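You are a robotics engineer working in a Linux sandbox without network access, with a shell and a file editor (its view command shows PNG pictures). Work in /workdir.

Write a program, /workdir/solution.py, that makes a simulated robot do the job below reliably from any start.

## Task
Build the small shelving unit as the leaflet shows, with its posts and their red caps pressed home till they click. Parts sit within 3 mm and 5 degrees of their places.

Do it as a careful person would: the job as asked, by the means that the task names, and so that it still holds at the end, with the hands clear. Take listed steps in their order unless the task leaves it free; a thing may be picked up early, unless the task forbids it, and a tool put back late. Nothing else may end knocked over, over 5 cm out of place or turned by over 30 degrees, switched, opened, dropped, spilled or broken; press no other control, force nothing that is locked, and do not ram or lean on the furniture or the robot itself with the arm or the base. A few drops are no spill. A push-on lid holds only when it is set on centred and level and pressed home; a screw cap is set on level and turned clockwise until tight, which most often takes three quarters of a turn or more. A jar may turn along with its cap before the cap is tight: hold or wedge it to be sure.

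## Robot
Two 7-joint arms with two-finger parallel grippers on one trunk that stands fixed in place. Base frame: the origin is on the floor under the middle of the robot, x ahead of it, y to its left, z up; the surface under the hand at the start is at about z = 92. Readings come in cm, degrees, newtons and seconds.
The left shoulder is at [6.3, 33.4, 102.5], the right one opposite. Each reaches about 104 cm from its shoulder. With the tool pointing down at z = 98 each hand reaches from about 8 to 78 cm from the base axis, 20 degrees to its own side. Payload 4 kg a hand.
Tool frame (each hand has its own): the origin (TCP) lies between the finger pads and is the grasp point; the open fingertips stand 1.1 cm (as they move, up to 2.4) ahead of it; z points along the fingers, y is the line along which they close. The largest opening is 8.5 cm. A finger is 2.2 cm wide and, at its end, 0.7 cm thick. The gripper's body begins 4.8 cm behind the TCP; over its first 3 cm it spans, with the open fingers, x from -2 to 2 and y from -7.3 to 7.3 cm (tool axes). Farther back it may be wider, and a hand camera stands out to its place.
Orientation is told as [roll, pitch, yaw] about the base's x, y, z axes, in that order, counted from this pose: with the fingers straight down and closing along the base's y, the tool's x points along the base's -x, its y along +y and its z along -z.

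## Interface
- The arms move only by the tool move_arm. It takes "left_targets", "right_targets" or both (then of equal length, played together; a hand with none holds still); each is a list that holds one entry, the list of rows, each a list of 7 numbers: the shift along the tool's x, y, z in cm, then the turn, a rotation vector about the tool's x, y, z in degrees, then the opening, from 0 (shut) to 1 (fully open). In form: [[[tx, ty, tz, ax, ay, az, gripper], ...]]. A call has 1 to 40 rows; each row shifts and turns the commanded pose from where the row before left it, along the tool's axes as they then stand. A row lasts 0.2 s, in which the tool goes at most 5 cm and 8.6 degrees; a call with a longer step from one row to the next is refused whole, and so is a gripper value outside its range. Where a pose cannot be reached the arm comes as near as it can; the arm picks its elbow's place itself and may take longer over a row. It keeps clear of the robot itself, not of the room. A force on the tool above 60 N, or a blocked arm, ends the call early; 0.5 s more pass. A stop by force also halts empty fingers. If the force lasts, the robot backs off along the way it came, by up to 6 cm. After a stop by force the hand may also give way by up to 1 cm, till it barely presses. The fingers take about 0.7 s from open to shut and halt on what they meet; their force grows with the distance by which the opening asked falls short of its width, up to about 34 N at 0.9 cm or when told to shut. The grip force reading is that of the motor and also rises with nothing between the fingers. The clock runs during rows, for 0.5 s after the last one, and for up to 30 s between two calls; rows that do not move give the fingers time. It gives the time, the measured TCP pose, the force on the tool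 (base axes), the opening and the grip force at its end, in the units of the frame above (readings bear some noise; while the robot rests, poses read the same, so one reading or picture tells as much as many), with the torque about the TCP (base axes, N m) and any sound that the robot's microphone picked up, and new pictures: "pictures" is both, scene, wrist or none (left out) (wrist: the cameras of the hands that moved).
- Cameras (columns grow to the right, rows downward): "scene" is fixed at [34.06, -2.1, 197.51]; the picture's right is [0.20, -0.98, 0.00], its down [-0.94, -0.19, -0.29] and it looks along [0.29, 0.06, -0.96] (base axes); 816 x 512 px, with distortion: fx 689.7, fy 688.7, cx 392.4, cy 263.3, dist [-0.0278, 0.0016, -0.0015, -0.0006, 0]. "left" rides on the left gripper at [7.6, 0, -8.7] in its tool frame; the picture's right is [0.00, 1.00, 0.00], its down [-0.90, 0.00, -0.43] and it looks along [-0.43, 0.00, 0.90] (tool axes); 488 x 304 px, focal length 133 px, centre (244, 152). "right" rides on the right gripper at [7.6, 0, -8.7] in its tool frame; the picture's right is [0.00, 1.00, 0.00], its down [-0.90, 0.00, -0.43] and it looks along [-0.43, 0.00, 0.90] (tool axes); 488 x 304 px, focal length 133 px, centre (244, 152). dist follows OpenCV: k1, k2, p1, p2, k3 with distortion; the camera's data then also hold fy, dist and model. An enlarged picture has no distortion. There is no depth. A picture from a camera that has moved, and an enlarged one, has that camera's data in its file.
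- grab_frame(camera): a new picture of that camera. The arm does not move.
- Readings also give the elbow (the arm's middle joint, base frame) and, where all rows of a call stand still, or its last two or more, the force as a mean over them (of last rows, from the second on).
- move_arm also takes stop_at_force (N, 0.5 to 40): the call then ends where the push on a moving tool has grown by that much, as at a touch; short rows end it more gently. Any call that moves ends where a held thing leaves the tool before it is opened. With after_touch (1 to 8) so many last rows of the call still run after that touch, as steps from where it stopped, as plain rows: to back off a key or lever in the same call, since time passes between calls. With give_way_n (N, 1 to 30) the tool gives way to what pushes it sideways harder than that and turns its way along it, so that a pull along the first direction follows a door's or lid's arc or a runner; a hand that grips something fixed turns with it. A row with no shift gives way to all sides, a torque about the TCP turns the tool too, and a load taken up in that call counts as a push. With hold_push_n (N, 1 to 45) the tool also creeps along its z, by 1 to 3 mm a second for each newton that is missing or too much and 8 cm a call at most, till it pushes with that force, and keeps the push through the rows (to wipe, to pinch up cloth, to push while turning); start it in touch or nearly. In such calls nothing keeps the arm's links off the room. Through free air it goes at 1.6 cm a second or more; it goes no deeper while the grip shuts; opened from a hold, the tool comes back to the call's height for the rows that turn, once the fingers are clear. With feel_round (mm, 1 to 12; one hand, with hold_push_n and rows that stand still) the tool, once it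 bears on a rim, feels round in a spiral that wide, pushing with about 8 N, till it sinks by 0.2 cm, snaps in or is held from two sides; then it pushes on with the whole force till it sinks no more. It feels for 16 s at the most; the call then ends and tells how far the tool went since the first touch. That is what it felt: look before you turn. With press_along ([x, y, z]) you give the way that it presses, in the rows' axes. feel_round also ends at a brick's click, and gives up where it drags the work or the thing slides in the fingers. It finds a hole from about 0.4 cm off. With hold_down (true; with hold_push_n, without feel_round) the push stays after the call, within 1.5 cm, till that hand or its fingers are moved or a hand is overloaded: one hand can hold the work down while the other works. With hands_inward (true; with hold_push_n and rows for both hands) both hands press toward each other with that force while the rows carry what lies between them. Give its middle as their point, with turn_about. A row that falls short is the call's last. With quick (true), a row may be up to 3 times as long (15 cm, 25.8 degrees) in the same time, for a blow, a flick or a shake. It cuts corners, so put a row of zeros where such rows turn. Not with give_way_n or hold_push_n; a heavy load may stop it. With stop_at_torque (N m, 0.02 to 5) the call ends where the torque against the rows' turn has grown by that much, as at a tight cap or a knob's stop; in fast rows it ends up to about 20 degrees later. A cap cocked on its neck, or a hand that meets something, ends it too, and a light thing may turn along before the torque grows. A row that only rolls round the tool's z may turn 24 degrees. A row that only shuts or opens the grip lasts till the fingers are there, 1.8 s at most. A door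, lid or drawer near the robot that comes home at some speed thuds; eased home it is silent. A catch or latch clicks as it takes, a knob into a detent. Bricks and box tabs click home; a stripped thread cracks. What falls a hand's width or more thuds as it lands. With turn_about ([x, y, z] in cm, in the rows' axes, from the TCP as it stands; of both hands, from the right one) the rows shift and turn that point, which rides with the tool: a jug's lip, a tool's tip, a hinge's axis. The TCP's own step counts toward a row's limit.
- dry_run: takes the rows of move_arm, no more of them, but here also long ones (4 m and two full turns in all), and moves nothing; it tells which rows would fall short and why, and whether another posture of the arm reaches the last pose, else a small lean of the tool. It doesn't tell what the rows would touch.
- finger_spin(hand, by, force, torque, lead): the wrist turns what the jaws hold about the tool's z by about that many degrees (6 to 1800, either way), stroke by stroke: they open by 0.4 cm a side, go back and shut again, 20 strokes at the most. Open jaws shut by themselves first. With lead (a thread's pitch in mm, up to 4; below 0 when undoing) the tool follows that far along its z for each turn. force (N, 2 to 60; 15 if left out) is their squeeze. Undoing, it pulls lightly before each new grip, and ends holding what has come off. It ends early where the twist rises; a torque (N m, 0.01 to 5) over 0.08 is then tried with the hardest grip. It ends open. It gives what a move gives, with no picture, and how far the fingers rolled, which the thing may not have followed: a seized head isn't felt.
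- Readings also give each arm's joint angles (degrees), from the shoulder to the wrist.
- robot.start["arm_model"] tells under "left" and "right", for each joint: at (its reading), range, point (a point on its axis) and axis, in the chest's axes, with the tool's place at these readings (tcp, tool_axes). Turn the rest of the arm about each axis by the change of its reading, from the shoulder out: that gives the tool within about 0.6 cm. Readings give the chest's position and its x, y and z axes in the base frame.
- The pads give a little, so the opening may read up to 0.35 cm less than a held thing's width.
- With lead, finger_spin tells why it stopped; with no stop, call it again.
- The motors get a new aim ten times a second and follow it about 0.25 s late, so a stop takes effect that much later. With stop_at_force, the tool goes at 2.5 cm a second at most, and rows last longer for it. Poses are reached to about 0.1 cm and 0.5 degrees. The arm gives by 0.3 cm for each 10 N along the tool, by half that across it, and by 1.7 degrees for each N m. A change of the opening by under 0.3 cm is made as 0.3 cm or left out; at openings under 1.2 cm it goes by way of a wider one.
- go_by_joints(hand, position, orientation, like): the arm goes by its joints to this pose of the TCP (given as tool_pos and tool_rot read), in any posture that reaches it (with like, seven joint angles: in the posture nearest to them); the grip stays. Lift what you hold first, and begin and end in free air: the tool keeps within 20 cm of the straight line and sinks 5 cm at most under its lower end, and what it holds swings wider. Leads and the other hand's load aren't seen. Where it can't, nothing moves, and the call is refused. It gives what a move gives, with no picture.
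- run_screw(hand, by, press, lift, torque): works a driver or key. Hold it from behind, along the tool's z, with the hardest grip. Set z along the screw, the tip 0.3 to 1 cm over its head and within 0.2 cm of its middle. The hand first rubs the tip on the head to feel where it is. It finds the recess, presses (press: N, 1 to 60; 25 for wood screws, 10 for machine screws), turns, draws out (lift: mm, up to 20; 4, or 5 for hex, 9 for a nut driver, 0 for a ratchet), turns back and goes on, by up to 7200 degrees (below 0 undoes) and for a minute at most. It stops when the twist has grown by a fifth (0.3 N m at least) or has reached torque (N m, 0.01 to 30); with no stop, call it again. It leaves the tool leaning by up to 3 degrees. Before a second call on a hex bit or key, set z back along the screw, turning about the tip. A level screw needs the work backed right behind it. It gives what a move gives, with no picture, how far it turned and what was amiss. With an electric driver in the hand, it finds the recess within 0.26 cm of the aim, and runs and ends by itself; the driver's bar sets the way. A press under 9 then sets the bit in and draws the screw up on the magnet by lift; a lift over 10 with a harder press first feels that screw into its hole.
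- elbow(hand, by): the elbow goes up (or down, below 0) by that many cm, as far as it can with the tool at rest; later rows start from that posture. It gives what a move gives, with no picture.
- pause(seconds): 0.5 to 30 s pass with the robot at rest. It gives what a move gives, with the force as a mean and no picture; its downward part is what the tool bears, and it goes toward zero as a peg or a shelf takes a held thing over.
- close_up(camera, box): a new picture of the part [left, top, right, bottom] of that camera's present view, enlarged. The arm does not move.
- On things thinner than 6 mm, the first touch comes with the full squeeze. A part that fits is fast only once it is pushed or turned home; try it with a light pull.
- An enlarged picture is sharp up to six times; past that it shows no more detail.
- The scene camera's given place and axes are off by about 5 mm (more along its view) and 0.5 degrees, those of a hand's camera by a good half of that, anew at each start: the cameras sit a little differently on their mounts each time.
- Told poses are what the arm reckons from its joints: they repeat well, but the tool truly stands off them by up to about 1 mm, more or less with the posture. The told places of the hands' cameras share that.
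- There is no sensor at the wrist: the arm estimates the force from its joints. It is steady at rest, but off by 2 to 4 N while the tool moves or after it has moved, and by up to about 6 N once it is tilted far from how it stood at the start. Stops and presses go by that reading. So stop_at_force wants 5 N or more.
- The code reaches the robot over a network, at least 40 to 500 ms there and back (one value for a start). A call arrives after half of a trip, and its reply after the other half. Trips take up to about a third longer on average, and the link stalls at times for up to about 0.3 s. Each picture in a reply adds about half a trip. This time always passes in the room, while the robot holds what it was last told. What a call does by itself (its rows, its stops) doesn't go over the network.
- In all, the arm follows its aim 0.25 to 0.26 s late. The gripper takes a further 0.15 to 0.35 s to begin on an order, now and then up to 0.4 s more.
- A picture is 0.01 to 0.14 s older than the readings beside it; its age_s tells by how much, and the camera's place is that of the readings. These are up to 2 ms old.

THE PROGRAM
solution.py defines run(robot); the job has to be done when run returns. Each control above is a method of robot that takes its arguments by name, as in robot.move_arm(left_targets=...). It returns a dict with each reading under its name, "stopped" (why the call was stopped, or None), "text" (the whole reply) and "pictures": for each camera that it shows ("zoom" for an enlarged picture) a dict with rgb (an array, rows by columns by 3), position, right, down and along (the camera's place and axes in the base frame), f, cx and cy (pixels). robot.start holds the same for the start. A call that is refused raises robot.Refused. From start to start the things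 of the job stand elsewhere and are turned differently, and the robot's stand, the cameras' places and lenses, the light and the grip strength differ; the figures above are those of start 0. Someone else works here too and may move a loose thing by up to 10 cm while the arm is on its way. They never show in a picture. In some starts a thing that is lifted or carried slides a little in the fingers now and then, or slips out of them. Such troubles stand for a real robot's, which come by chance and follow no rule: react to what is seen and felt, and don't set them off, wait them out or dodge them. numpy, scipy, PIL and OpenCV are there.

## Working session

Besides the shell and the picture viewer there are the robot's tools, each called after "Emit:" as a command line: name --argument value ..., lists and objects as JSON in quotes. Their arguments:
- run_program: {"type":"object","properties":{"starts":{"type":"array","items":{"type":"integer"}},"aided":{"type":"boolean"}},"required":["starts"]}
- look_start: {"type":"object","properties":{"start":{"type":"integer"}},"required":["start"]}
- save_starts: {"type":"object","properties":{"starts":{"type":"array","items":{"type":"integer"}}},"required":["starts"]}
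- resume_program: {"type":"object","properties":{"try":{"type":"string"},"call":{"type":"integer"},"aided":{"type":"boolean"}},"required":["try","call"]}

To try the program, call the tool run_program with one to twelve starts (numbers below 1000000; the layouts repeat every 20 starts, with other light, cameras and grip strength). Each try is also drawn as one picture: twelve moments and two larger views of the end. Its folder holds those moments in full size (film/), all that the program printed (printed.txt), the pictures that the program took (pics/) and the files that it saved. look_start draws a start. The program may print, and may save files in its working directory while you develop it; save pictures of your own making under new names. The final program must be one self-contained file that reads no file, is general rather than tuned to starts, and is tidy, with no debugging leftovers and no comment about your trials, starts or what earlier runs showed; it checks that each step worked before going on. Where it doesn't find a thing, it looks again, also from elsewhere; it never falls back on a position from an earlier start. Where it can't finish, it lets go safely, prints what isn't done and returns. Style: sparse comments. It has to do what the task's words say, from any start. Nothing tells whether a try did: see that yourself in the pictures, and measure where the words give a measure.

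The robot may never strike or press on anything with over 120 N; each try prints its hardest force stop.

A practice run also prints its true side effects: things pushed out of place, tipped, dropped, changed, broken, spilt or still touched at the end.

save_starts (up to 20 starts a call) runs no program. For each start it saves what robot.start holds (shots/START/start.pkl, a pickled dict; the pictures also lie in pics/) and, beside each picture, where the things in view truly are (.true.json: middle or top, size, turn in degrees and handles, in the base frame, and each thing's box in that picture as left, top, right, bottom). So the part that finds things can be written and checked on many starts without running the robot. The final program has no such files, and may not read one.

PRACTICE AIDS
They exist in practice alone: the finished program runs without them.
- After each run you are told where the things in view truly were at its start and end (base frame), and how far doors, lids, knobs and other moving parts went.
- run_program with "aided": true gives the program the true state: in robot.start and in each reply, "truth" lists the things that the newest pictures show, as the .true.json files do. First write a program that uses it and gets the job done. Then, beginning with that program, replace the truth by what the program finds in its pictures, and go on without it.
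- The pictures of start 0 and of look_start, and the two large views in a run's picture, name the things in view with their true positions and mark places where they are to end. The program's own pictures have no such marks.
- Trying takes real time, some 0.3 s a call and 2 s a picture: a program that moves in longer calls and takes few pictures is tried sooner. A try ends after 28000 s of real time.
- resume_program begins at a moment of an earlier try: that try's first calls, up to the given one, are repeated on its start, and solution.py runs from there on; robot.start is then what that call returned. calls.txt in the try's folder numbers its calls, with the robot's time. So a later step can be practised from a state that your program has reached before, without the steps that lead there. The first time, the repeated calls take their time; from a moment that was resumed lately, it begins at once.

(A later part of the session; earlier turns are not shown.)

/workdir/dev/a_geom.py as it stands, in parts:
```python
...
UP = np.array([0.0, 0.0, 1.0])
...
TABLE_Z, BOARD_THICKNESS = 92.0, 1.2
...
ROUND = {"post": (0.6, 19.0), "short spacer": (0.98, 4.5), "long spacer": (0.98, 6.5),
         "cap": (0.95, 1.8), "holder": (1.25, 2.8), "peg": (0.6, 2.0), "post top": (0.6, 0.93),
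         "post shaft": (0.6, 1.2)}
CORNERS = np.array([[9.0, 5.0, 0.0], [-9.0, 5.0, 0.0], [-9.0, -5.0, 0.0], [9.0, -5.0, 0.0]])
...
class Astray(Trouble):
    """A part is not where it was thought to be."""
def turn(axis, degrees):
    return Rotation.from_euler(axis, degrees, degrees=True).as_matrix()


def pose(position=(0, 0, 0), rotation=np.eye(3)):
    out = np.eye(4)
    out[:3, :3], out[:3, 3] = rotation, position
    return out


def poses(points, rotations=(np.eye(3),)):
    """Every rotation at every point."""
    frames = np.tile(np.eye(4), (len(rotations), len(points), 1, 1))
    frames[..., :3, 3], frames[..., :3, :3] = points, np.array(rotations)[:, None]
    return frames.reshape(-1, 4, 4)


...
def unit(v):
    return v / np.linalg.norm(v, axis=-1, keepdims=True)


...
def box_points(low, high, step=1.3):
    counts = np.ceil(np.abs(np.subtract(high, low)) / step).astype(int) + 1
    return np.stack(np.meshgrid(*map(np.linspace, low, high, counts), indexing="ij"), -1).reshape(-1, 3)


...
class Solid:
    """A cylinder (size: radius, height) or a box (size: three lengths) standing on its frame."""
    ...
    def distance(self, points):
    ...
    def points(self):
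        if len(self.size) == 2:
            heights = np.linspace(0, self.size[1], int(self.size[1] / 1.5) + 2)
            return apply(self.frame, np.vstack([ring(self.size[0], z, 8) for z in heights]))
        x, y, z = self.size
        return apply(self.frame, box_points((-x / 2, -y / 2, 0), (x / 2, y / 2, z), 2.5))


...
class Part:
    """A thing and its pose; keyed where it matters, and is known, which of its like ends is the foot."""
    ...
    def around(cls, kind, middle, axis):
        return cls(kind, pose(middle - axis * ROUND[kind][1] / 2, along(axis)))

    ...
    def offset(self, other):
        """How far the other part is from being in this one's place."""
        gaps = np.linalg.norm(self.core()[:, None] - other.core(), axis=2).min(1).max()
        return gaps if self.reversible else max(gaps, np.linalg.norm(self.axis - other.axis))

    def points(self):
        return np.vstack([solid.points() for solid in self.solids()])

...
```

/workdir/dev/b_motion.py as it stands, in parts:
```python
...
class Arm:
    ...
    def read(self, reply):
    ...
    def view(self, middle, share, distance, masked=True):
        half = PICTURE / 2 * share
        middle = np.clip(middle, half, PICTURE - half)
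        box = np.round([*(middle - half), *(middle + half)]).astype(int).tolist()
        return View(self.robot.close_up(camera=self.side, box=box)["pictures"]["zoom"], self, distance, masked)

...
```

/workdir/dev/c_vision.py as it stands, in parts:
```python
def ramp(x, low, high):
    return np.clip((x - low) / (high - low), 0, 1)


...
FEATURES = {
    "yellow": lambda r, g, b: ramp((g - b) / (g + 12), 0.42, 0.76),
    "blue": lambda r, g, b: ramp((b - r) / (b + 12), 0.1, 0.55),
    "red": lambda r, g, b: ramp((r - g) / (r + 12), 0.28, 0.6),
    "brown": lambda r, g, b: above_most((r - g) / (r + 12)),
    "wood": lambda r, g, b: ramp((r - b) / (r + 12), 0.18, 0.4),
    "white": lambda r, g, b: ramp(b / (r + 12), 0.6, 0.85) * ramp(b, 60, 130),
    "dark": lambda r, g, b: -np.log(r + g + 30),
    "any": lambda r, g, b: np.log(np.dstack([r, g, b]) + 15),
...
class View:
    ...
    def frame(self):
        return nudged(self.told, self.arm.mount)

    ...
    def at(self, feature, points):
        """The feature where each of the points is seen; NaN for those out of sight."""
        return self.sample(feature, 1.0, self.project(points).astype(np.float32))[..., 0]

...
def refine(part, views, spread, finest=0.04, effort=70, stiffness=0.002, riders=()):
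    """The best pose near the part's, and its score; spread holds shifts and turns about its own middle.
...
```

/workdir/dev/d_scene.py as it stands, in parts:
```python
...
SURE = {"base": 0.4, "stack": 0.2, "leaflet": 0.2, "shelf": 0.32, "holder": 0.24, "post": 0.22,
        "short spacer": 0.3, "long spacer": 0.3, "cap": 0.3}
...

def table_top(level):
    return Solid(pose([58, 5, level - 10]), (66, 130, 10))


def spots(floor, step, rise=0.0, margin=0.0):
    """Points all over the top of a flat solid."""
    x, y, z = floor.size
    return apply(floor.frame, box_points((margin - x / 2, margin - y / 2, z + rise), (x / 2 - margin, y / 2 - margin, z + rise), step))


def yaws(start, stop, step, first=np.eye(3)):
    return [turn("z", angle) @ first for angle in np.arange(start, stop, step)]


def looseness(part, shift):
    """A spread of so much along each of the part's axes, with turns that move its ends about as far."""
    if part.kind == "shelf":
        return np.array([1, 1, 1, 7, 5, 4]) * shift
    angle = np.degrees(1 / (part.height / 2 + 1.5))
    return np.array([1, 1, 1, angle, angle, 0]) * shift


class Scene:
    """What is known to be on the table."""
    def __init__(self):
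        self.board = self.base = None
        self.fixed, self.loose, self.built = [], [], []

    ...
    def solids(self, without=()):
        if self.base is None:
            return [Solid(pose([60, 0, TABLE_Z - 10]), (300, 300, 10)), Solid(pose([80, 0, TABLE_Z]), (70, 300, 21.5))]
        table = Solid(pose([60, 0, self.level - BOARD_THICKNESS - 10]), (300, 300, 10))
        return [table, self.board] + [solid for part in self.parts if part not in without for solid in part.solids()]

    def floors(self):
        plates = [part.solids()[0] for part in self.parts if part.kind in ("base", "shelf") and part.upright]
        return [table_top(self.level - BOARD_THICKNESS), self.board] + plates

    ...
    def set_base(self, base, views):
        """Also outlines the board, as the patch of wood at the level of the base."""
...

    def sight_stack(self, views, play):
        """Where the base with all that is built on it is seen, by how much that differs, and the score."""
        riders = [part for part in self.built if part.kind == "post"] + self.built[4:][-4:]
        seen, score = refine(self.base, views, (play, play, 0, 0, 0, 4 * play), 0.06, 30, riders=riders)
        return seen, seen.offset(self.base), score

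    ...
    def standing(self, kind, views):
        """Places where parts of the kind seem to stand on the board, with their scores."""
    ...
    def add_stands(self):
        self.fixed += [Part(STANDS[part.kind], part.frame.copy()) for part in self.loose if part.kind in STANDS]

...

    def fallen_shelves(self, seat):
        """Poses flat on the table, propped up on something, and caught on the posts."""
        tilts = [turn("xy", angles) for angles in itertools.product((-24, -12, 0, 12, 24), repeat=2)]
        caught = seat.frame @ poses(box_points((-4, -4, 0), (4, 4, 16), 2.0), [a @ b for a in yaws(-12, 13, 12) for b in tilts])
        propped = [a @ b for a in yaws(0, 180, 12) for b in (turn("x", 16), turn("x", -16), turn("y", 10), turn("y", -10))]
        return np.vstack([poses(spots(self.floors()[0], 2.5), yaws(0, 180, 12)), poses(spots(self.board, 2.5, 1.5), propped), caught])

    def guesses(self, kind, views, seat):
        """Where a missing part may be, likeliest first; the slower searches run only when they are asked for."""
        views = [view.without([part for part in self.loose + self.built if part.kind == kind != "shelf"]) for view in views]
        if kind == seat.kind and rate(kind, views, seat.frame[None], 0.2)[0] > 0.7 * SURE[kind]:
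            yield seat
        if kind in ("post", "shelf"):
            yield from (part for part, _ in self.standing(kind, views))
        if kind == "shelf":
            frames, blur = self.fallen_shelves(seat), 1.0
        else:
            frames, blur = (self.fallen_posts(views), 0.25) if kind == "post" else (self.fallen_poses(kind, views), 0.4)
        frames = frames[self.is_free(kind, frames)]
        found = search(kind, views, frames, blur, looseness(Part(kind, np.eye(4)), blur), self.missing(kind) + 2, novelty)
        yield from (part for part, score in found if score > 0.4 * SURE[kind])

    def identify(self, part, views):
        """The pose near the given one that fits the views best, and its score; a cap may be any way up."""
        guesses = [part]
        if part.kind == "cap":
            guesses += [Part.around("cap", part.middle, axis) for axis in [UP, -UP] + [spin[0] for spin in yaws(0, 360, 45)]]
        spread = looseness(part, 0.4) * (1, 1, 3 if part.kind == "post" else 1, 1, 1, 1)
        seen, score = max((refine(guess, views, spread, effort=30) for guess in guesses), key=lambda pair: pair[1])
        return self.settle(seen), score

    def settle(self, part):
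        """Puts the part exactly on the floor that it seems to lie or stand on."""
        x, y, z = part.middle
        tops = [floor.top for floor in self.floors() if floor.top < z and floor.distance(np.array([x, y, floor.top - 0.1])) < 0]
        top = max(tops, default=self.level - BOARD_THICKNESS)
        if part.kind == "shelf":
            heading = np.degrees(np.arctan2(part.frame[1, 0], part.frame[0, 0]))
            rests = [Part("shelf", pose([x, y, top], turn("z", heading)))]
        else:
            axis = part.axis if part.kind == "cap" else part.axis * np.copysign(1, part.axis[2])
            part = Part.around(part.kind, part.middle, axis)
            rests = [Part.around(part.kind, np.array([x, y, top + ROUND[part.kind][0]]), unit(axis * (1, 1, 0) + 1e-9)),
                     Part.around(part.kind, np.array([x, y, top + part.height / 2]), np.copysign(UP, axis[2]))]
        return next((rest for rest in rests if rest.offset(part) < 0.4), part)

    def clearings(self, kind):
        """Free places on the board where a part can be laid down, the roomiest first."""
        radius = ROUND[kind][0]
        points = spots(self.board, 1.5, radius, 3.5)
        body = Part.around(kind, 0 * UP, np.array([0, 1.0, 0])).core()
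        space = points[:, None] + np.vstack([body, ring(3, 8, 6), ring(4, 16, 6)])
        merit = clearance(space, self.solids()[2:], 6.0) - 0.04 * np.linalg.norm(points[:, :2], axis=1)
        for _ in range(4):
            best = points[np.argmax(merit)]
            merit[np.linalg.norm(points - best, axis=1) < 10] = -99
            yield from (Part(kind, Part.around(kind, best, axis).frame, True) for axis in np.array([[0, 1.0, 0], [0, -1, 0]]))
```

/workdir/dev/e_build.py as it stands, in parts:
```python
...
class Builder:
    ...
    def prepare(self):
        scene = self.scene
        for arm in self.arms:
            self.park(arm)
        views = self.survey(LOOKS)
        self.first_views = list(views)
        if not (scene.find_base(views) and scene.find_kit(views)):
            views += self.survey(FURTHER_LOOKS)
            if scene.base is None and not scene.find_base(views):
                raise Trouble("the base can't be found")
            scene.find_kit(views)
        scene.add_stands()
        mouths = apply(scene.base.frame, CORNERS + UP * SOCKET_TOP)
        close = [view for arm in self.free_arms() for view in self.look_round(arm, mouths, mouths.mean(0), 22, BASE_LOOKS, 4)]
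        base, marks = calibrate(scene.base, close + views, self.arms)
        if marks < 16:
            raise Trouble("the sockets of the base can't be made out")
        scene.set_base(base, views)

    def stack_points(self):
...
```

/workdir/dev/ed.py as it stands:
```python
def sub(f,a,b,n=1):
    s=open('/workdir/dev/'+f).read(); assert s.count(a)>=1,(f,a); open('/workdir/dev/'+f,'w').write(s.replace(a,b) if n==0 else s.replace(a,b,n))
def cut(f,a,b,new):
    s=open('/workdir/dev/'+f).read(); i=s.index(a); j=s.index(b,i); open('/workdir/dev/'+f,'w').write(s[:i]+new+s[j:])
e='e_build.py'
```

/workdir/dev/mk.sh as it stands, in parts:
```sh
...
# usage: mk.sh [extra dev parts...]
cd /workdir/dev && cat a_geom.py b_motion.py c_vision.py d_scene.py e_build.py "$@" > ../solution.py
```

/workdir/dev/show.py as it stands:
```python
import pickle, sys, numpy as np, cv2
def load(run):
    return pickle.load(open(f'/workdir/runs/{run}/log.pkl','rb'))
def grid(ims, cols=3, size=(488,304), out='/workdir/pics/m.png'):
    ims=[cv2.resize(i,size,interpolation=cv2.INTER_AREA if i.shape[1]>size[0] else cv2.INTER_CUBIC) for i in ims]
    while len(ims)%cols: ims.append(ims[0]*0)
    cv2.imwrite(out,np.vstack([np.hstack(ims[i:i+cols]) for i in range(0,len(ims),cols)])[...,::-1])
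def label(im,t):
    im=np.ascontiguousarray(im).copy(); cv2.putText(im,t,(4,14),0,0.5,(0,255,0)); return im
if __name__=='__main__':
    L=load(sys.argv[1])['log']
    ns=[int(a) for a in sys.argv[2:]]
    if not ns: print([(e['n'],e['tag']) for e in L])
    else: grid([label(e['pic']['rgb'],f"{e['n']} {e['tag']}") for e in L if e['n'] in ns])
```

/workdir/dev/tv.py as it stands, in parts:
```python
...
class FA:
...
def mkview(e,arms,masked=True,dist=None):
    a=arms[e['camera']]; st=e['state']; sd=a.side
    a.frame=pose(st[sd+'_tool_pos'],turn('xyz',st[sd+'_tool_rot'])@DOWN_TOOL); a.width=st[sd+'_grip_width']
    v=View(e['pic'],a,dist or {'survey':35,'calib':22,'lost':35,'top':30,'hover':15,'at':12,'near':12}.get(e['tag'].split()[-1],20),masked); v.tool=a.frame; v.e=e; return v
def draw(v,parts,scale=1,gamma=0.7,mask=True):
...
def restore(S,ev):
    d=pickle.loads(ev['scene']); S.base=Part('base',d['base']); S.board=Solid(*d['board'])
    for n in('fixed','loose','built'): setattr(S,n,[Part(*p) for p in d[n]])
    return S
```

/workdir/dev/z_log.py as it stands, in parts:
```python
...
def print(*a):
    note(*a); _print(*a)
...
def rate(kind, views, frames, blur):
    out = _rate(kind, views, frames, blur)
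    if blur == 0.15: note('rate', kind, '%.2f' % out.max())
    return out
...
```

```bash
cd /workdir/runs/018_start50; grep -n -B9 "slipped" moves.txt | cut -c1-200 | head -30; grep -n "examine\|identify" moves.txt | cut -c1-150 | head -50; cd ../018_start51; grep -n "examine\|identify\|DROP" moves.txt | cut -c1-150 | tail -12
```

```text
337-  #347 805s go l [64.31, 38.08, 100.69] [0.1, 15.1, -180.0] F [-0.5, 1.5, 1.8] w 2.48 0.0 dq 1  
338-refine  shelf [62.87 43.08 94.24] ax [0. 0. 1.] moved [-0.23 -0.    0.  ] turned 0.0 score 0.39 ERR [-0.13 -0.02 -0.06] tilt 0/0
339-  #349 806s mo l [64.32, 38.1, 100.7] [0.1, 15.1, -179.9] F [-0.5, 1.3, 1.6] w 2.48 0.0   
340-  #350 808s mo l [64.25, 38.09, 96.21] [0.1, 15.1, -179.9] F [0.5, 1.7, 3.1] w 2.48 0.1  {'stop_at_force': 10} 
341-refine  shelf [62.88 43.15 94.24] ax [0. 0. 1.] moved [0.01 0.08 0.  ] turned 0.0 score 0.37 ERR [-0.12  0.05 -0.06] tilt 0/0
342-  #352 810s mo l [64.19, 38.15, 96.22] [-0.3, 14.8, 179.9] F [-0.1, 0.7, 2.0] w 2.48 0.1   
343-  #353 811s mo l [64.19, 38.15, 96.22] [-0.3, 14.8, 180.0] F [0.4, 0.9, 2.3] w 0.4 32.5   
344-  #354 812s mo l [64.18, 38.18, 99.28] [-0.1, 14.8, 180.0] F [0.3, 0.5, 0.0] w 0.4 32.7   
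345-  #355 814s go l [58.54, 33.08, 110.61] [-0.9, 14.4, 165.9] F [-1.5, 0.3, 2.6] w 0.0 29.4 dq 4  ['stopped (left held thing left the tool; the commanded pose is now the measured ']
346:Looking round again: the shelf slipped from the fingers.
297:examine shelf [62.97 43.09 94.24] ax [0. 0. 1.] ERR [-0.03 -0.01 -0.06] tilt 0/0
304:identify shelf [62.94 43.04 94.16] ax [0.   0.01 1.  ] score 0.48 3 views ERR [-0.06 -0.06 -0.14] tilt 0/0
305:examine shelf [ 62.09  10.25 103.52] ax [0.13 0.02 0.99] ERR [-1.81 -0.45  3.92] tilt 125/7
309:identify shelf [ 62.22  10.47 103.22] ax [0.14 0.04 0.99] score 0.14 3 views ERR [-1.68 -0.23  3.62] tilt 125/9
324:examine shelf [62.99 43.09 94.24] ax [0. 0. 1.] ERR [-0.01 -0.01 -0.06] tilt 0/0
333:identify shelf [62.96 43.04 94.14] ax [0.   0.01 1.  ] score 0.49 3 views ERR [-0.04 -0.06 -0.16] tilt 0/0
362:examine shelf [58.78 34.59 94.24] ax [0. 0. 1.] ERR [-0.02  0.09 -0.06] tilt 0/0
367:identify shelf [58.84 34.44 94.24] ax [0. 0. 1.] score 0.45 3 views ERR [ 0.04 -0.06 -0.06] tilt 0/0
368:examine shelf [58.79 34.62 93.93] ax [-0.03  0.    1.  ] ERR [-0.01  0.12 -0.37] tilt 0/2
372:identify shelf [58.81 34.46 94.16] ax [0. 0. 1.] score 0.44 3 views ERR [ 0.01 -0.04 -0.14] tilt 0/0
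373:examine shelf [61.71 40.38 94.9 ] ax [-0.02 -0.14  0.99] ERR [2.91 5.88 0.6 ] tilt 0/8
379:identify shelf [61.91 40.47 94.91] ax [-0.06 -0.11  0.99] score 0.12 3 views ERR [3.11 5.97 0.61] tilt 0/7
380:examine shelf [ 65.42  12.28 104.3 ] ax [-0.   -0.13  0.99] ERR [1.52 1.58 4.7 ] tilt 125/8
384:identify shelf [ 65.01  11.9  103.94] ax [-0.01 -0.15  0.99] score 0.10 3 views ERR [1.11 1.2  4.34] tilt 125/9
399:examine shelf [58.79 34.54 94.24] ax [0. 0. 1.] ERR [-0.01  0.04 -0.06] tilt 0/0
406:identify shelf [58.83 34.46 94.15] ax [0. 0. 1.] score 0.45 3 views ERR [ 0.03 -0.04 -0.15] tilt 0/0
407:examine shelf [58.76 34.56 94.08] ax [-0.01  0.    1.  ] ERR [-0.04  0.06 -0.22] tilt 0/0
411:identify shelf [58.84 34.45 94.11] ax [0. 0. 1.] score 0.45 3 views ERR [ 0.04 -0.05 -0.19] tilt 0/0
412:examine shelf [58.81 34.54 94.1 ] ax [0. 0. 1.] ERR [ 0.01  0.04 -0.2 ] tilt 0/0
416:identify shelf [58.83 34.46 94.13] ax [0. 0. 1.] score 0.45 3 views ERR [ 0.03 -0.04 -0.17] tilt 0/0
417:examine shelf [63.87 37.18 95.48] ax [-0.07 -0.14  0.99] ERR [5.07 2.68 1.18] tilt 0/9
421:identify shelf [63.88 37.2  95.26] ax [-0.04 -0.1   0.99] score 0.15 3 views ERR [5.08 2.7  0.96] tilt 0/6
522:examine shelf [58.76 34.61 94.24] ax [0. 0. 1.] ERR [-0.04  0.11 -0.06] tilt 0/0
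527:identify shelf [58.75 34.48 94.15] ax [0. 0. 1.] score 0.45 3 views ERR [-0.05 -0.02 -0.15] tilt 0/0
528:examine shelf [58.75 34.64 93.94] ax [-0.04  0.    1.  ] ERR [-0.05  0.14 -0.36] tilt 0/2
532:identify shelf [58.77 34.47 94.13] ax [0. 0. 1.] score 0.45 3 views ERR [-0.03 -0.03 -0.17] tilt 0/0
533:examine shelf [59.33 48.67 95.28] ax [-0.07 -0.07  0.99] ERR [ 0.53 14.17  0.98] tilt 0/6
539:identify shelf [59.29 48.75 95.13] ax [-0.05 -0.06  1.  ] score 0.12 3 views ERR [ 0.49 14.25  0.83] tilt 0/5
540:examine shelf [61.75 40.53 94.82] ax [-0.03 -0.12  0.99] ERR [2.95 6.03 0.52] tilt 0/7
546:identify shelf [61.84 40.52 94.94] ax [-0.06 -0.11  0.99] score 0.11 3 views ERR [3.04 6.02 0.64] tilt 0/8
561:examine shelf [58.76 34.57 94.24] ax [0. 0. 1.] ERR [-0.04  0.07 -0.06] tilt 0/0
568:identify shelf [58.78 34.49 94.14] ax [0.01 0.   1.  ] score 0.44 3 views ERR [-0.02 -0.01 -0.16] tilt 0/0
569:examine shelf [58.73 34.57 94.09] ax [-0.  0.  1.] ERR [-0.07  0.07 -0.21] tilt 0/0
573:identify shelf [58.76 34.47 94.14] ax [0. 0. 1.] score 0.45 3 views ERR [-0.04 -0.03 -0.16] tilt 0/0
574:examine shelf [58.8  34.57 94.06] ax [0. 0. 1.] ERR [-0.    0.07 -0.24] tilt 0/0
578:identify shelf [58.77 34.46 94.14] ax [0.01 0.   1.  ] score 0.44 3 views ERR [-0.03 -0.04 -0.16] tilt 0/0
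600:examine shelf [67.63 38.2  94.24] ax [0. 0. 1.] ERR [-0.07  0.   -0.06] tilt 0/0
609:identify shelf [67.68 38.23 94.24] ax [0. 0. 1.] score 0.47 3 views ERR [-0.02  0.03 -0.06] tilt 0/0
610:examine shelf [67.54 38.32 94.  ] ax [-0.04  0.03  1.  ] ERR [-0.16  0.12 -0.3 ] tilt 0/3
618:identify shelf [67.67 38.24 94.1 ] ax [0.   0.01 1.  ] score 0.47 3 views ERR [-0.03  0.04 -0.2 ] tilt 0/1
619:examine shelf [84.65 32.92 95.05] ax [-0.06  0.04  1.  ] ERR [16.95 -5.28  0.75] tilt 0/4
626:identify shelf [84.72 32.95 94.87] ax [-0.04  0.07  1.  ] score 0.17 2 views ERR [17.02 -5.25  0.57] tilt 0/5
627:examine shelf [64.8  43.18 94.31] ax [-0.1   0.03  0.99] ERR [-2.9   4.98  0.01] tilt 0/6
633:identify shelf [64.71 43.35 94.11] ax [-0.06  0.04  1.  ] score 0.17 3 views ERR [-2.99  5.15 -0.19] tilt 0/4
648:examine shelf [67.68 38.21 94.24] ax [0. 0. 1.] ERR [-0.02  0.01 -0.06] tilt 0/0
659:identify shelf [67.66 38.22 94.15] ax [0.01 0.01 1.  ] score 0.47 3 views ERR [-0.04  0.02 -0.15] tilt 0/1
660:examine shelf [67.67 38.18 94.21] ax [ 0.01 -0.01  1.  ] ERR [-0.03 -0.02 -0.09] tilt 0/1
668:identify shelf [67.67 38.23 94.13] ax [0.01 0.01 1.  ] score 0.46 3 views ERR [-0.03  0.03 -0.17] tilt 0/1
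669:examine shelf [64.85 43.21 94.09] ax [-0.09  0.03  1.  ] ERR [-2.85  5.01 -0.21] tilt 0/6
675:identify shelf [64.74 43.27 93.99] ax [-0.08  0.05  1.  ] score 0.17 3 views ERR [-2.96  5.07 -0.31] tilt 0/6
475:identify cap [59.35 -5.39 94.07] ax [0. 0. 1.] score 0.64 3 views ERR [-0.05 -0.09 -0.03] tilt 0/0
483:identify cap [59.34 -5.42 94.07] ax [0. 0. 1.] score 0.57 1 views ERR [-0.06 -0.12 -0.03] tilt 0/0
488:identify cap [59.38 -5.39 94.07] ax [0. 0. 1.] score 0.61 1 views ERR [-0.02 -0.09 -0.03] tilt 0/0
522:identify cap [ 52.95 -17.28  94.07] ax [0. 0. 1.] score 0.62 1 views ERR [-0.05 -0.08 -0.03] tilt 0/0
526:identify cap [ 52.98 -17.27  94.07] ax [0. 0. 1.] score 0.62 1 views ERR [-0.02 -0.07 -0.03] tilt 0/0
534:DROP cap [ 64.92  -2.45 116.33] ax [0.   0.02 1.  ]
552:examine cap [65.53 -7.28 94.04] ax [-0.91  0.41 -0.03] ERR [-0.17 -0.08 -0.06] tilt 88/92
555:identify cap [65.56 -7.25 94.18] ax [-0.01  0.88  0.47] score 0.66 2 views ERR [-0.14 -0.05  0.08] tilt 88/62
565:identify cap [ 52.97 -23.46  94.07] ax [0. 0. 1.] score 0.57 1 views ERR [-12.73 -16.26  -0.03] tilt 88/0
569:identify cap [ 52.94 -23.43  94.07] ax [0. 0. 1.] score 0.62 1 views ERR [-12.76 -16.23  -0.03] tilt 88/0
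594:identify cap [ 52.91 -29.65  94.07] ax [0. 0. 1.] score 0.55 1 views ERR [-12.79 -22.45  -0.03] tilt 88/0
598:identify cap [ 52.92 -29.63  94.07] ax [0. 0. 1.] score 0.61 1 views ERR [-12.78 -22.43  -0.03] tilt 88/0
```

View /workdir/runs/018_start50/film.png

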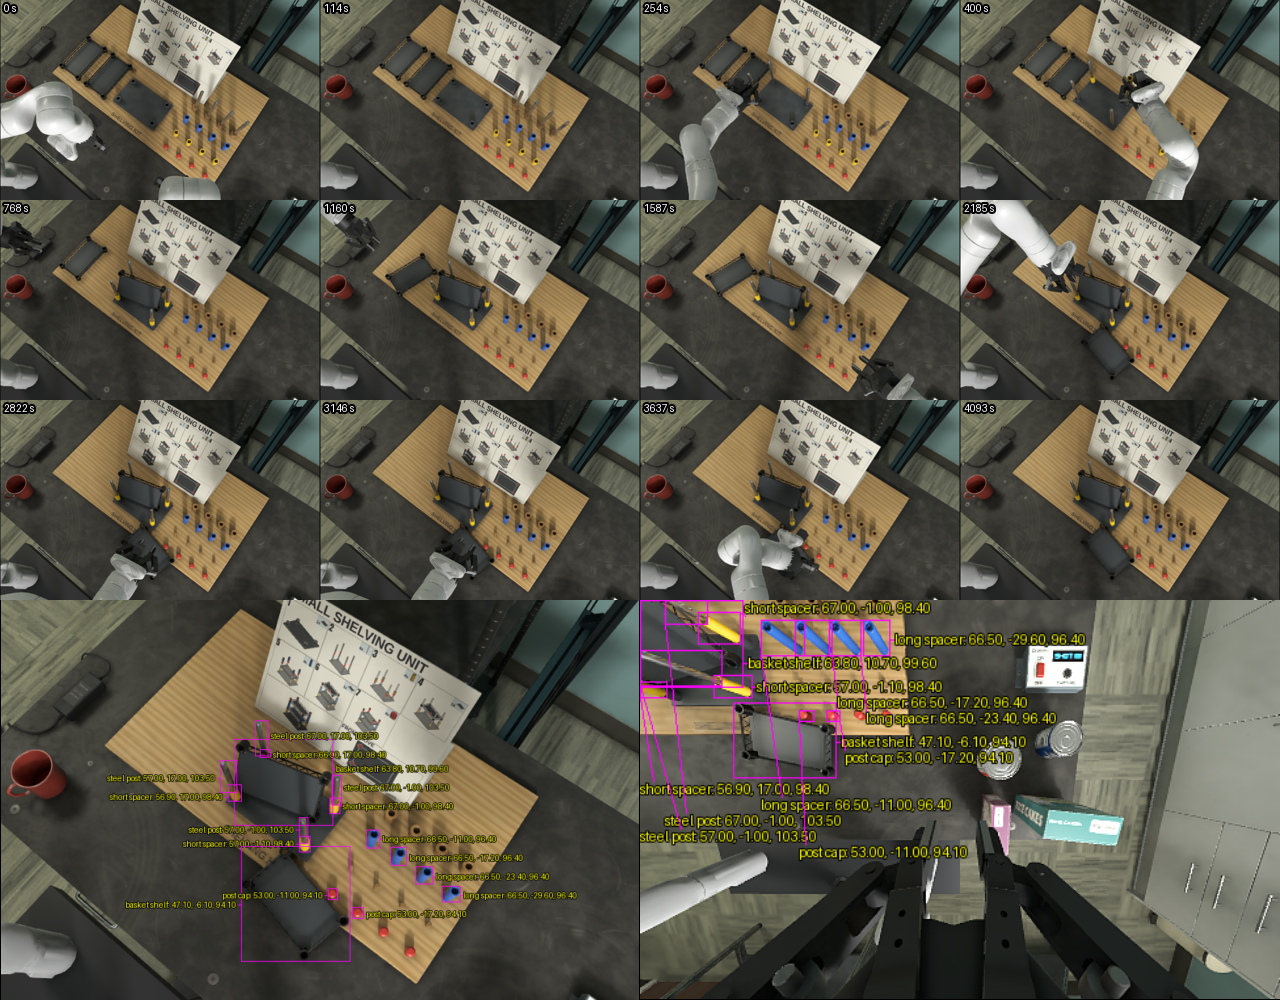

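```bash
cd /workdir/dev; export OMP_NUM_THREADS=1 OPENBLAS_NUM_THREADS=1; cat > /tmp/t40.py <<'E'
import sys; sys.path.insert(0,'/workdir/dev')
from tv import *
D=load('018_start51'); arms={s:FA(s) for s in('left','right')}
for s in arms: arms[s].mount=D['mounts'][s]
ev=[e for e in D['events'] if e['what']=='examine']
print([(e['n'],e['frame'][:3,3].round(1).tolist()) for e in ev])
e=ev[-1]; L=[x for x in D['log'] if e['n']<x['n']<e['n']+16][:2]
D2=load('018_start48'); L+=[x for x in D2['log'] if x['n'] in(412,519,521,564)]
L+=[x for x in D['log'] if x['camera']!='scene'][:6]
grid([label(x['pic']['rgb'],str(x['n'])) for x in L])
E
timeout 100 python /tmp/t40.py
```

```text
[(443, [59.3, -5.4, 93.3]), (522, [66.4, -7.6, 94.1])]
```

View /workdir/pics/m.png

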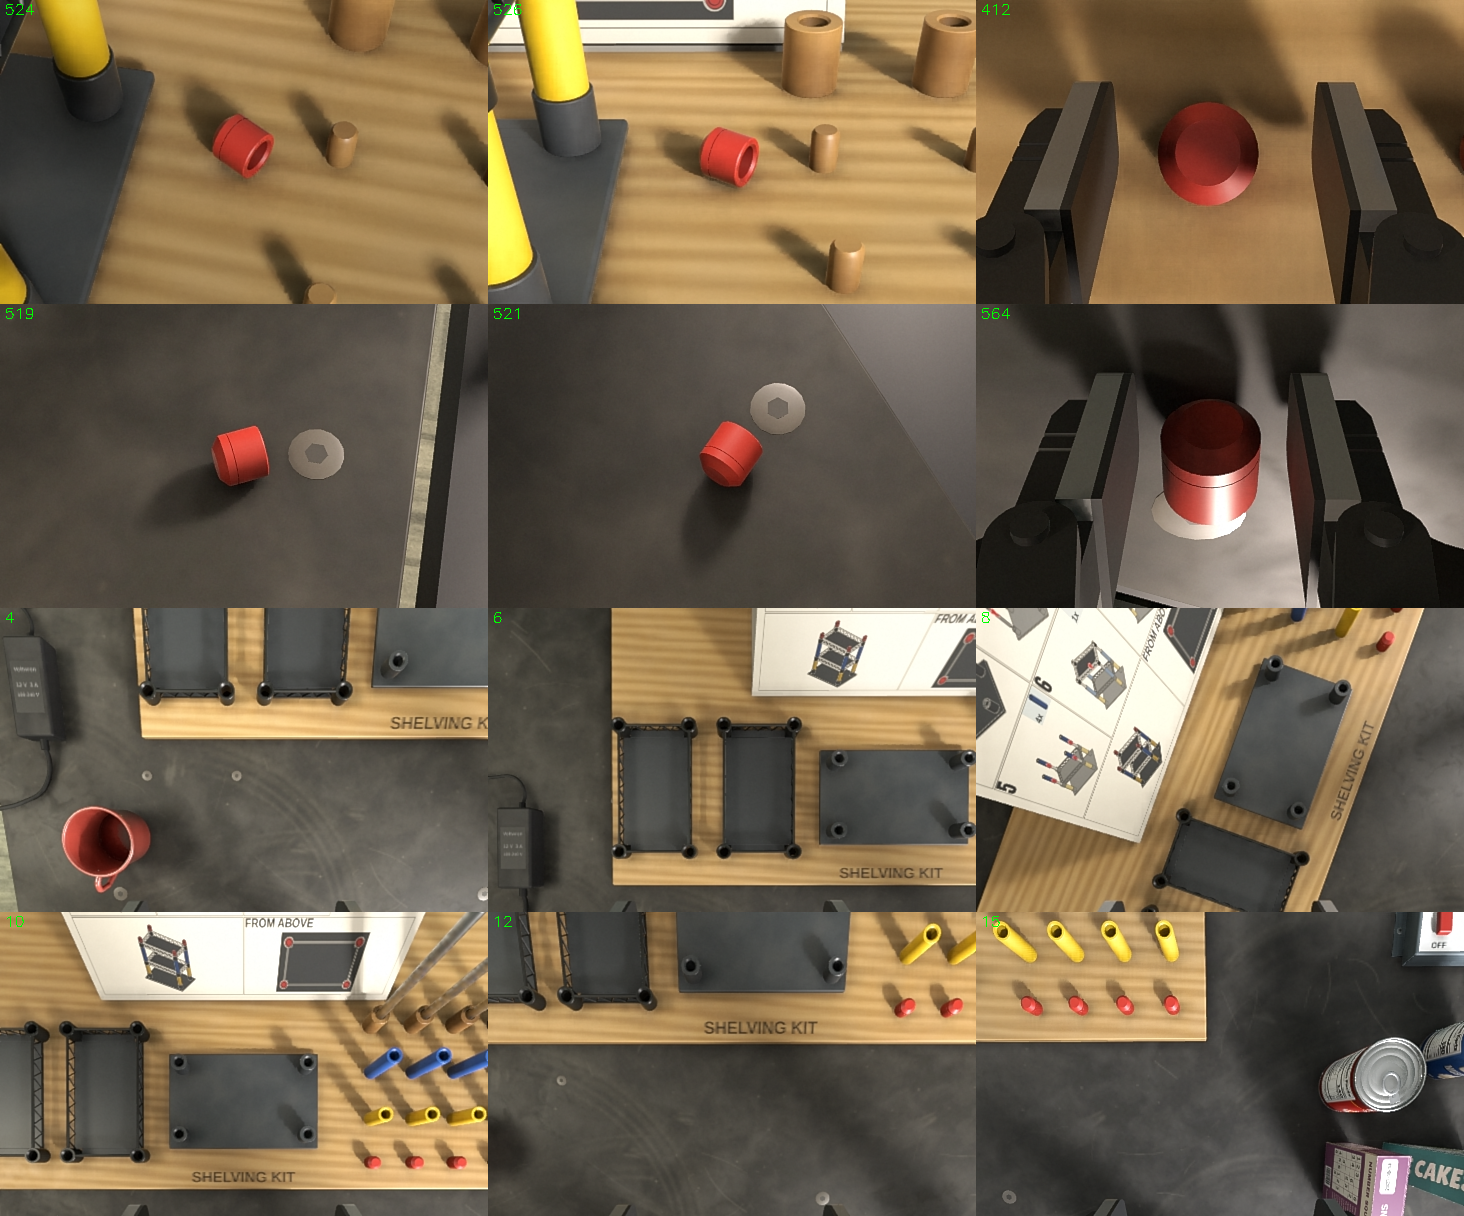

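```bash
cd /workdir/dev; export OMP_NUM_THREADS=1 OPENBLAS_NUM_THREADS=1; cat > /tmp/t41.py <<'E'
import sys; sys.path.insert(0,'/workdir/dev')
from tv import *
FEATURES['bright']=lambda r,g,b: np.log(np.maximum.reduce([r,g,b])+10)
FEATURES['vivid']=lambda r,g,b: np.ptp([r,g,b],axis=0)/(np.maximum.reduce([r,g,b])+20)
ims=[]
for run in ['015_start40','016_start42','016_start43','016_start45','017_start46','017_start47','018_start48','018_start49','018_start50','018_start51','016_start44','015_start41']:
    D=load(run); arms={s:FA(s) for s in('left','right')}
    views=[mkview(x,arms,dist=35) for x in D['log'][:10]]; del D
    x,y=np.meshgrid(np.arange(20,100,0.5),np.arange(-75,80,0.5),indexing='ij'); P=np.dstack([x,y,np.full_like(x,92)])
    br=np.fmin.reduce([v.at('bright',P) for v in views]); vi=np.fmin.reduce([v.at('vivid',P) for v in views])
    m=np.nanmedian(br[(x>28)&(x<46)&(abs(y)<45)]); t=(x>28)&(x<46)&(abs(y)<45)
    print(run,np.exp(m).round(),np.nanpercentile(br[t]-m,[90,99]).round(2),np.nanpercentile(vi[t],[50,99]).round(2))
    im=np.dstack([ramp(br-m,0,1),ramp(vi,0,0.5),np.isnan(br)]); ims.append((np.nan_to_num(im)*255).astype(np.uint8)[::-1,::-1])
grid(ims,3,(465,240))
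E
timeout 200 python /tmp/t41.py
```

```text
015_start40 73.0 [0.18 0.32] [0.08 0.14]
016_start42 92.0 [0.17 0.27] [0.15 0.23]
016_start43 71.0 [0.18 0.3 ] [0.04 0.09]
016_start45 65.0 [0.34 0.51] [0.13 0.16]
017_start46 85.0 [0.19 0.29] [0.09 0.17]
017_start47 79.0 [0.31 0.48] [0.01 0.08]
018_start48 78.0 [0.2  0.35] [0.1  0.19]
018_start49 75.0 [0.22 0.38] [0.07 0.14]
018_start50 73.0 [0.2  0.34] [0.06 0.09]
018_start51 80.0 [0.16 0.27] [0.05 0.13]
016_start44 79.0 [0.26 0.43] [0.12 0.16]
015_start41 76.0 [0.2  0.33] [0.05 0.1 ]
```

View /workdir/pics/m.png

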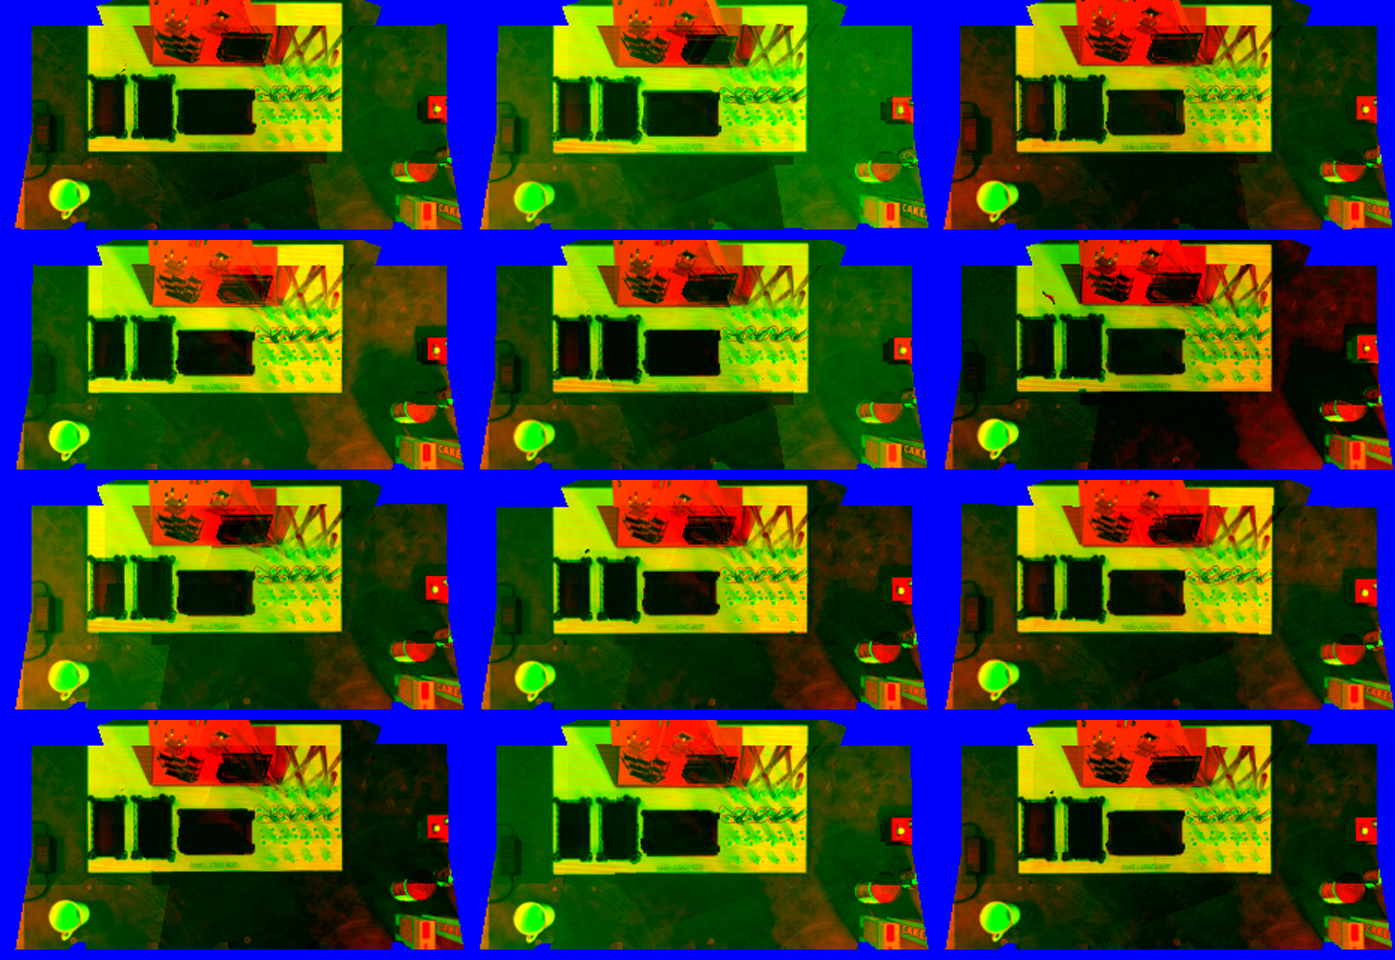

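```bash
cd /workdir/dev; export OMP_NUM_THREADS=1 OPENBLAS_NUM_THREADS=1; cp -r /workdir/dev /workdir/dev_bak_0300; cat > /tmp/p1.py <<'E'
import sys; sys.path.insert(0,'/workdir/dev')
from ed import *
d='d_scene.py'
sub('c_vision.py','''    "dark": lambda''','''    "gaudy": lambda *rgb: np.log(2 * np.max(rgb, 0) - np.min(rgb, 0) + 10),
    "dark": lambda''')
sub(d,'self.fixed, self.loose, self.built = [], [], []','self.fixed, self.loose, self.built, self.clutter = [], [], [], []')
sub(d,'''        return [table, self.board] + [solid for part in self.parts if part not in without for solid in part.solids()]
''','''        return [table, self.board, *self.clutter] + [solid for part in self.parts if part not in without for solid in part.solids()]
''')
sub(d,'''    def sight_stack(''','''    def find_clutter(self, views):
        """Fences off other things on the table: they are where no view shows its dull top."""
        cells = spots(self.floors()[0], 5.0)
        cells = cells[self.board.distance(cells) > 5]
        patches = cells[:, None] + box_points((-2.5, -2.5, 0), (2.5, 2.5, 0), 0.5)
        gaudy = np.fmin.reduce([view.at("gaudy", patches) for view in views])
        taken = np.mean(gaudy > np.nanmedian(gaudy) + 0.72, 1) > 0.15
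        self.clutter = [Solid(pose(cell), CLUTTER) for cell in cells[taken]]

    def sight_stack(''')
sub(d,'''

def table_top''','''CLUTTER = (5.0, 24.0)


def table_top''')
sub(e,'''        scene.set_base(base, views)
''','''        scene.set_base(base, views)
''')
sub(e,'''        scene.add_stands()
''','''        scene.add_stands()
        scene.find_clutter(views)
''')
# resting poses
cut(d,'    def identify(self','    def clearings(','''    def identify(self, part, views):
        """The pose near the given one that fits the views best, and its score; poses at rest are preferred."""
        spread = looseness(part, 0.4) * (1, 1, 3 if part.kind == "post" else 1, 1, 1, 1)
        seen, score = refine(part, views, spread, effort=30)
        if part.kind == "cap":
            axes = [UP, -UP] + [spin[0] for spin in yaws(0, 360, 30)]
            rests = [Part.around("cap", seen.middle, axis) for axis in axes]
            seen, score = max((refine(rest, views, (0.15, 0.15, 0.15, 12 * (rest.axis[2] == 0), 0, 0), effort=30) for rest in rests),
                              key=lambda pair: pair[1])
        return self.settle(seen), score

    def settle(self, part):
        """Puts the part exactly on the floor that it seems to lie or stand on."""
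        x, y, z = part.middle
        tops = [floor.top for floor in self.floors() if floor.top < z and floor.distance(np.array([x, y, floor.top - 0.1])) < 0]
        top = max(tops, default=self.level - BOARD_THICKNESS)
        if part.kind == "shelf":
            heading = np.degrees(np.arctan2(part.frame[1, 0], part.frame[0, 0]))
            rests = [Part("shelf", pose([x, y, top], turn("z", heading)))]
        else:
            axis = part.axis if part.kind == "cap" else part.axis * np.copysign(1, part.axis[2])
            part = Part.around(part.kind, part.middle, axis)
            rests = [Part.around(part.kind, np.array([x, y, top + ROUND[part.kind][0]]), unit(axis * (1, 1, 0) + 1e-9)),
                     Part.around(part.kind, np.array([x, y, top + part.height / 2]), np.copysign(UP, axis[2]))]
        return next((rest for rest in rests if rest.offset(part) < 0.4), part)

''')
sub(d,'(0.15, 0.15, 0.15, 12 * (rest.axis[2] == 0), 0, 0)','(0.15, 0.15, 0.15, 12 * (abs(rest.axis[2]) < 0.5), 0, 0)')
cut(d,'    def fallen_shelves(','    def guesses(','''    def relief(self, points):
        """How high the things on the table stand at each of the points."""
        grid = np.moveaxis(np.mgrid[0:120:0.5, -90:100:0.5, 0:1], 0, -1)[:, :, 0]
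        heights = np.zeros(grid.shape[:2])
        for solid in self.solids():
            if solid.frame[2, 2] > 0.99:
                heights[solid.distance(grid + UP * (solid.top - 0.1)) < 0.3] = solid.top
        return ndimage.map_coordinates(heights, [2 * points[..., 0], 2 * points[..., 1] + 180], order=0, mode="nearest")

    def fallen_shelves(self, seat):
        """Poses caught on the posts, and at each place and heading the pose that sinks lowest."""
''')
E
echo
```

```text
(no output)
```

```bash
cd /workdir/dev; export OMP_NUM_THREADS=1 OPENBLAS_NUM_THREADS=1; python - <<'E'
s=open('/tmp/p1.py').read()
i=s.index("cut(d,'    def fallen_shelves(")
s=s[:i]+r'''
cut(d,'    def fallen_shelves(','    def guesses(',"""    def fallen_shelves(self, seat):
        \"\"\"Poses caught on the posts, and for each place and heading the pose that sinks lowest.\"\"\"
        tilts = [turn("xy", angles) for angles in itertools.product((-24, -12, 0, 12, 24), repeat=2)]
        frames = [seat.frame @ poses(box_points((-4, -4, 0), (4, 4, 16), 2.0), [a @ b for a in yaws(-12, 13, 12) for b in tilts])]
        grid = box_points((0, -90, 0), (120, 90, 0), 0.5).reshape(241, -1, 3)
        relief = np.max([solid.top * (solid.distance(grid + UP * (solid.top - 0.1)) < 0.3)
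                         for solid in self.solids() if solid.frame[2, 2] > 0.99], 0)
        places = spots(self.floors()[0], 2.5) * (1, 1, 0)
        tilts = np.array([turn("xy", angles) for angles in itertools.product((0, 7, -7, 16, -16, 30, -30, 50, -50), (0, 5, -5, 12, -12, 25, -25))])
        for spin in yaws(0, 180, 12):
            undersides = box_points(-CORNERS[0], CORNERS[0], 2.0) @ (spin @ tilts).transpose(0, 2, 1)
            cells = ((places[:, None, None, :2] + undersides[..., :2] - grid[0, 0, :2]) * 2 + 0.5).astype(int)
            heights = np.max(relief[cells[..., 0], cells[..., 1]] - undersides[..., 2], 2)
            frames.append(poses(places + np.outer(heights.min(1), UP)))
            frames[-1][:, :3, :3] = spin @ tilts[heights.argmin(1)]
        return np.vstack(frames)

""")
sub(d,"""        if kind in ("post", "shelf"):
            yield from (part for part, _ in self.standing(kind, views))
""","""        yield from (part for part, _ in self.standing(kind, views))
""")
cut(e,"""        tipped = part.kind""","""        part.frame = seen.frame""","""        shift = seen.offset(part)
        if score < SURE[part.kind] or (part.kind == "cap" and shift > 0.8):
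            self.scene.loose.remove(part)
            raise Astray(f"the {part.kind} is not where it was")
""")
'''
open('/tmp/p1.py','w').write(s)
E
python /tmp/p1.py; cat > /tmp/t42.py <<'E'
import sys; sys.path.insert(0,'/workdir/dev')
from tv import *
def getviews(D,arms,n0,n1,first):
    V=[mkview(x,arms,dist=35) for x in D['log'] if n0<x['n']<=n1 and x['camera']!='scene']
    for v in V:
        for f in first:
            if np.linalg.norm(v.told-f.told)<2: v.earlier=f
    return V
def prep(run):
    D=load(run); arms={s:FA(s) for s in('left','right')}
    for s in arms: arms[s].mount=D['mounts'][s]
    first=[mkview(x,arms,dist=35) for x in D['log'][:10]]
    return D,arms,first
if __name__=='__main__':
    D,arms,first=prep('018_start51'); ev=[e for e in D['events'] if e['what']=='examine'][-1]
    S=restore(Scene(),ev); S.find_clutter(first); print([c.frame[:2,3].round().tolist() for c in S.clutter])
    V=[mkview(x,arms,dist=26) for x in D['log'] if ev['n']<x['n']<ev['n']+6]; t=time.time()
    p,s=S.identify(Part('cap',ev['frame']),V); print(p.middle,p.axis,s,time.time()-t)
    D,arms,first=prep('018_start50'); E=D['events']; k=[i for i,e in enumerate(E) if e['what']=='stock']
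    print([(E[i]['n'],E[i+1]['n']) for i in k])
    ev=E[k[4]]; S=restore(Scene(),ev); S.find_clutter(first); print(len(S.clutter))
    V=getviews(D,arms,ev['n'],ev['n']+60,first)[:10]; del D
    seat=Part('shelf',S.base.frame@ev['seat']); t=time.time(); F=S.fallen_shelves(seat); print(len(F),time.time()-t)
    for g in S.guesses('shelf',V,seat): print(g.middle,g.axis,np.degrees(np.arctan2(g.frame[1,0],g.frame[0,0])).round(),rate('shelf',V,g.frame[None],0.08),time.time()-t)
E
timeout 500 python /tmp/t42.py
```

```text
[[25.0, -60.0], [30.0, -60.0], [30.0, 55.0], [30.0, 60.0], [34.0, 50.0], [34.0, 55.0], [34.0, 60.0], [34.0, 65.0], [39.0, -60.0], [39.0, -55.0], [39.0, 55.0], [39.0, 60.0], [44.0, -60.0]]
[65.64 -7.43 94.12] [-0.43 -0.91  0.  ] 0.633046201297215 3.621117353439331
[(278, 299), (358, 379), (534, 555), (631, 652), (767, 788), (863, 884), (957, 980), (1053, 1076), (1143, 1164), (1237, 1260)]
13
39135 10.360114812850952
[47.16 -6.03 93.54] [-0.14 -0.05  0.99] 78.0 [0.33] 107.47140097618103
[63.8  10.68 99.4 ] [-0.78 -0.19  0.6 ] 104.0 [0.31] 107.55042481422424
[ 43.94 -24.14  92.93] [-0.16 -0.03  0.99] 83.0 [0.23] 107.62092566490173
[44.2  -1.38 93.07] [-0.12 -0.11  0.99] 167.0 [0.19] 107.75042939186096
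```

```bash
cd /workdir/dev; export OMP_NUM_THREADS=1 OPENBLAS_NUM_THREADS=1; cp /tmp/t42.py /workdir/dev/tv2.py; cat > /tmp/t43.py <<'E'
import sys; sys.path.insert(0,'/workdir/dev')
from tv2 import *
ims=[]
for run,k,ns in(('018_start51',-1,(524,526)),('018_start48',3,(519,521))):
    D,arms,first=prep(run); ev=[e for e in D['events'] if e['what']=='examine'][k]
    V=[mkview(x,arms,dist=26) for x in D['log'] if x['n'] in ns]; del D
    seen,score=refine(Part('cap',ev['frame']),V,looseness(Part('cap',ev['frame']),0.4),effort=30)
    R=[refine(Part.around('cap',seen.middle,ax),V,(0.15,0.15,0.15,12*(abs(ax[2])<0.5),0,0),effort=30) for ax in [UP,-UP]+[s[0] for s in yaws(0,360,30)]]
    print([(round(np.degrees(np.arctan2(p.axis[1],p.axis[0]))),round(s,2).item()) for p,s in R])
    R.sort(key=lambda r:-r[1]); a=R[0][0]; b=next(r[0] for r in R if r[0].axis@a.axis<-0.8)
    for p in(a,b):
        for v in V: ims.append(draw(v,[p],3)[256:656,482:982])
grid(ims,4,(375,300))
E
timeout 500 python /tmp/t43.py
```

```text
[(0, 0.45), (-180, 0.29), (64, 0.61), (-111, 0.63), (-112, 0.63), (-114, 0.63), (-115, 0.63), (-116, 0.63), (-118, 0.63), (136, 0.49), (66, 0.62), (66, 0.62), (66, 0.62), (65, 0.62)]
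[(0, 0.51), (-180, 0.27), (26, 0.69), (26, 0.69), (-58, 0.44), (-59, 0.44), (-151, 0.53), (-153, 0.53), (-175, 0.52), (123, 0.51), (122, 0.51), (122, 0.51), (28, 0.69), (27, 0.69)]
```

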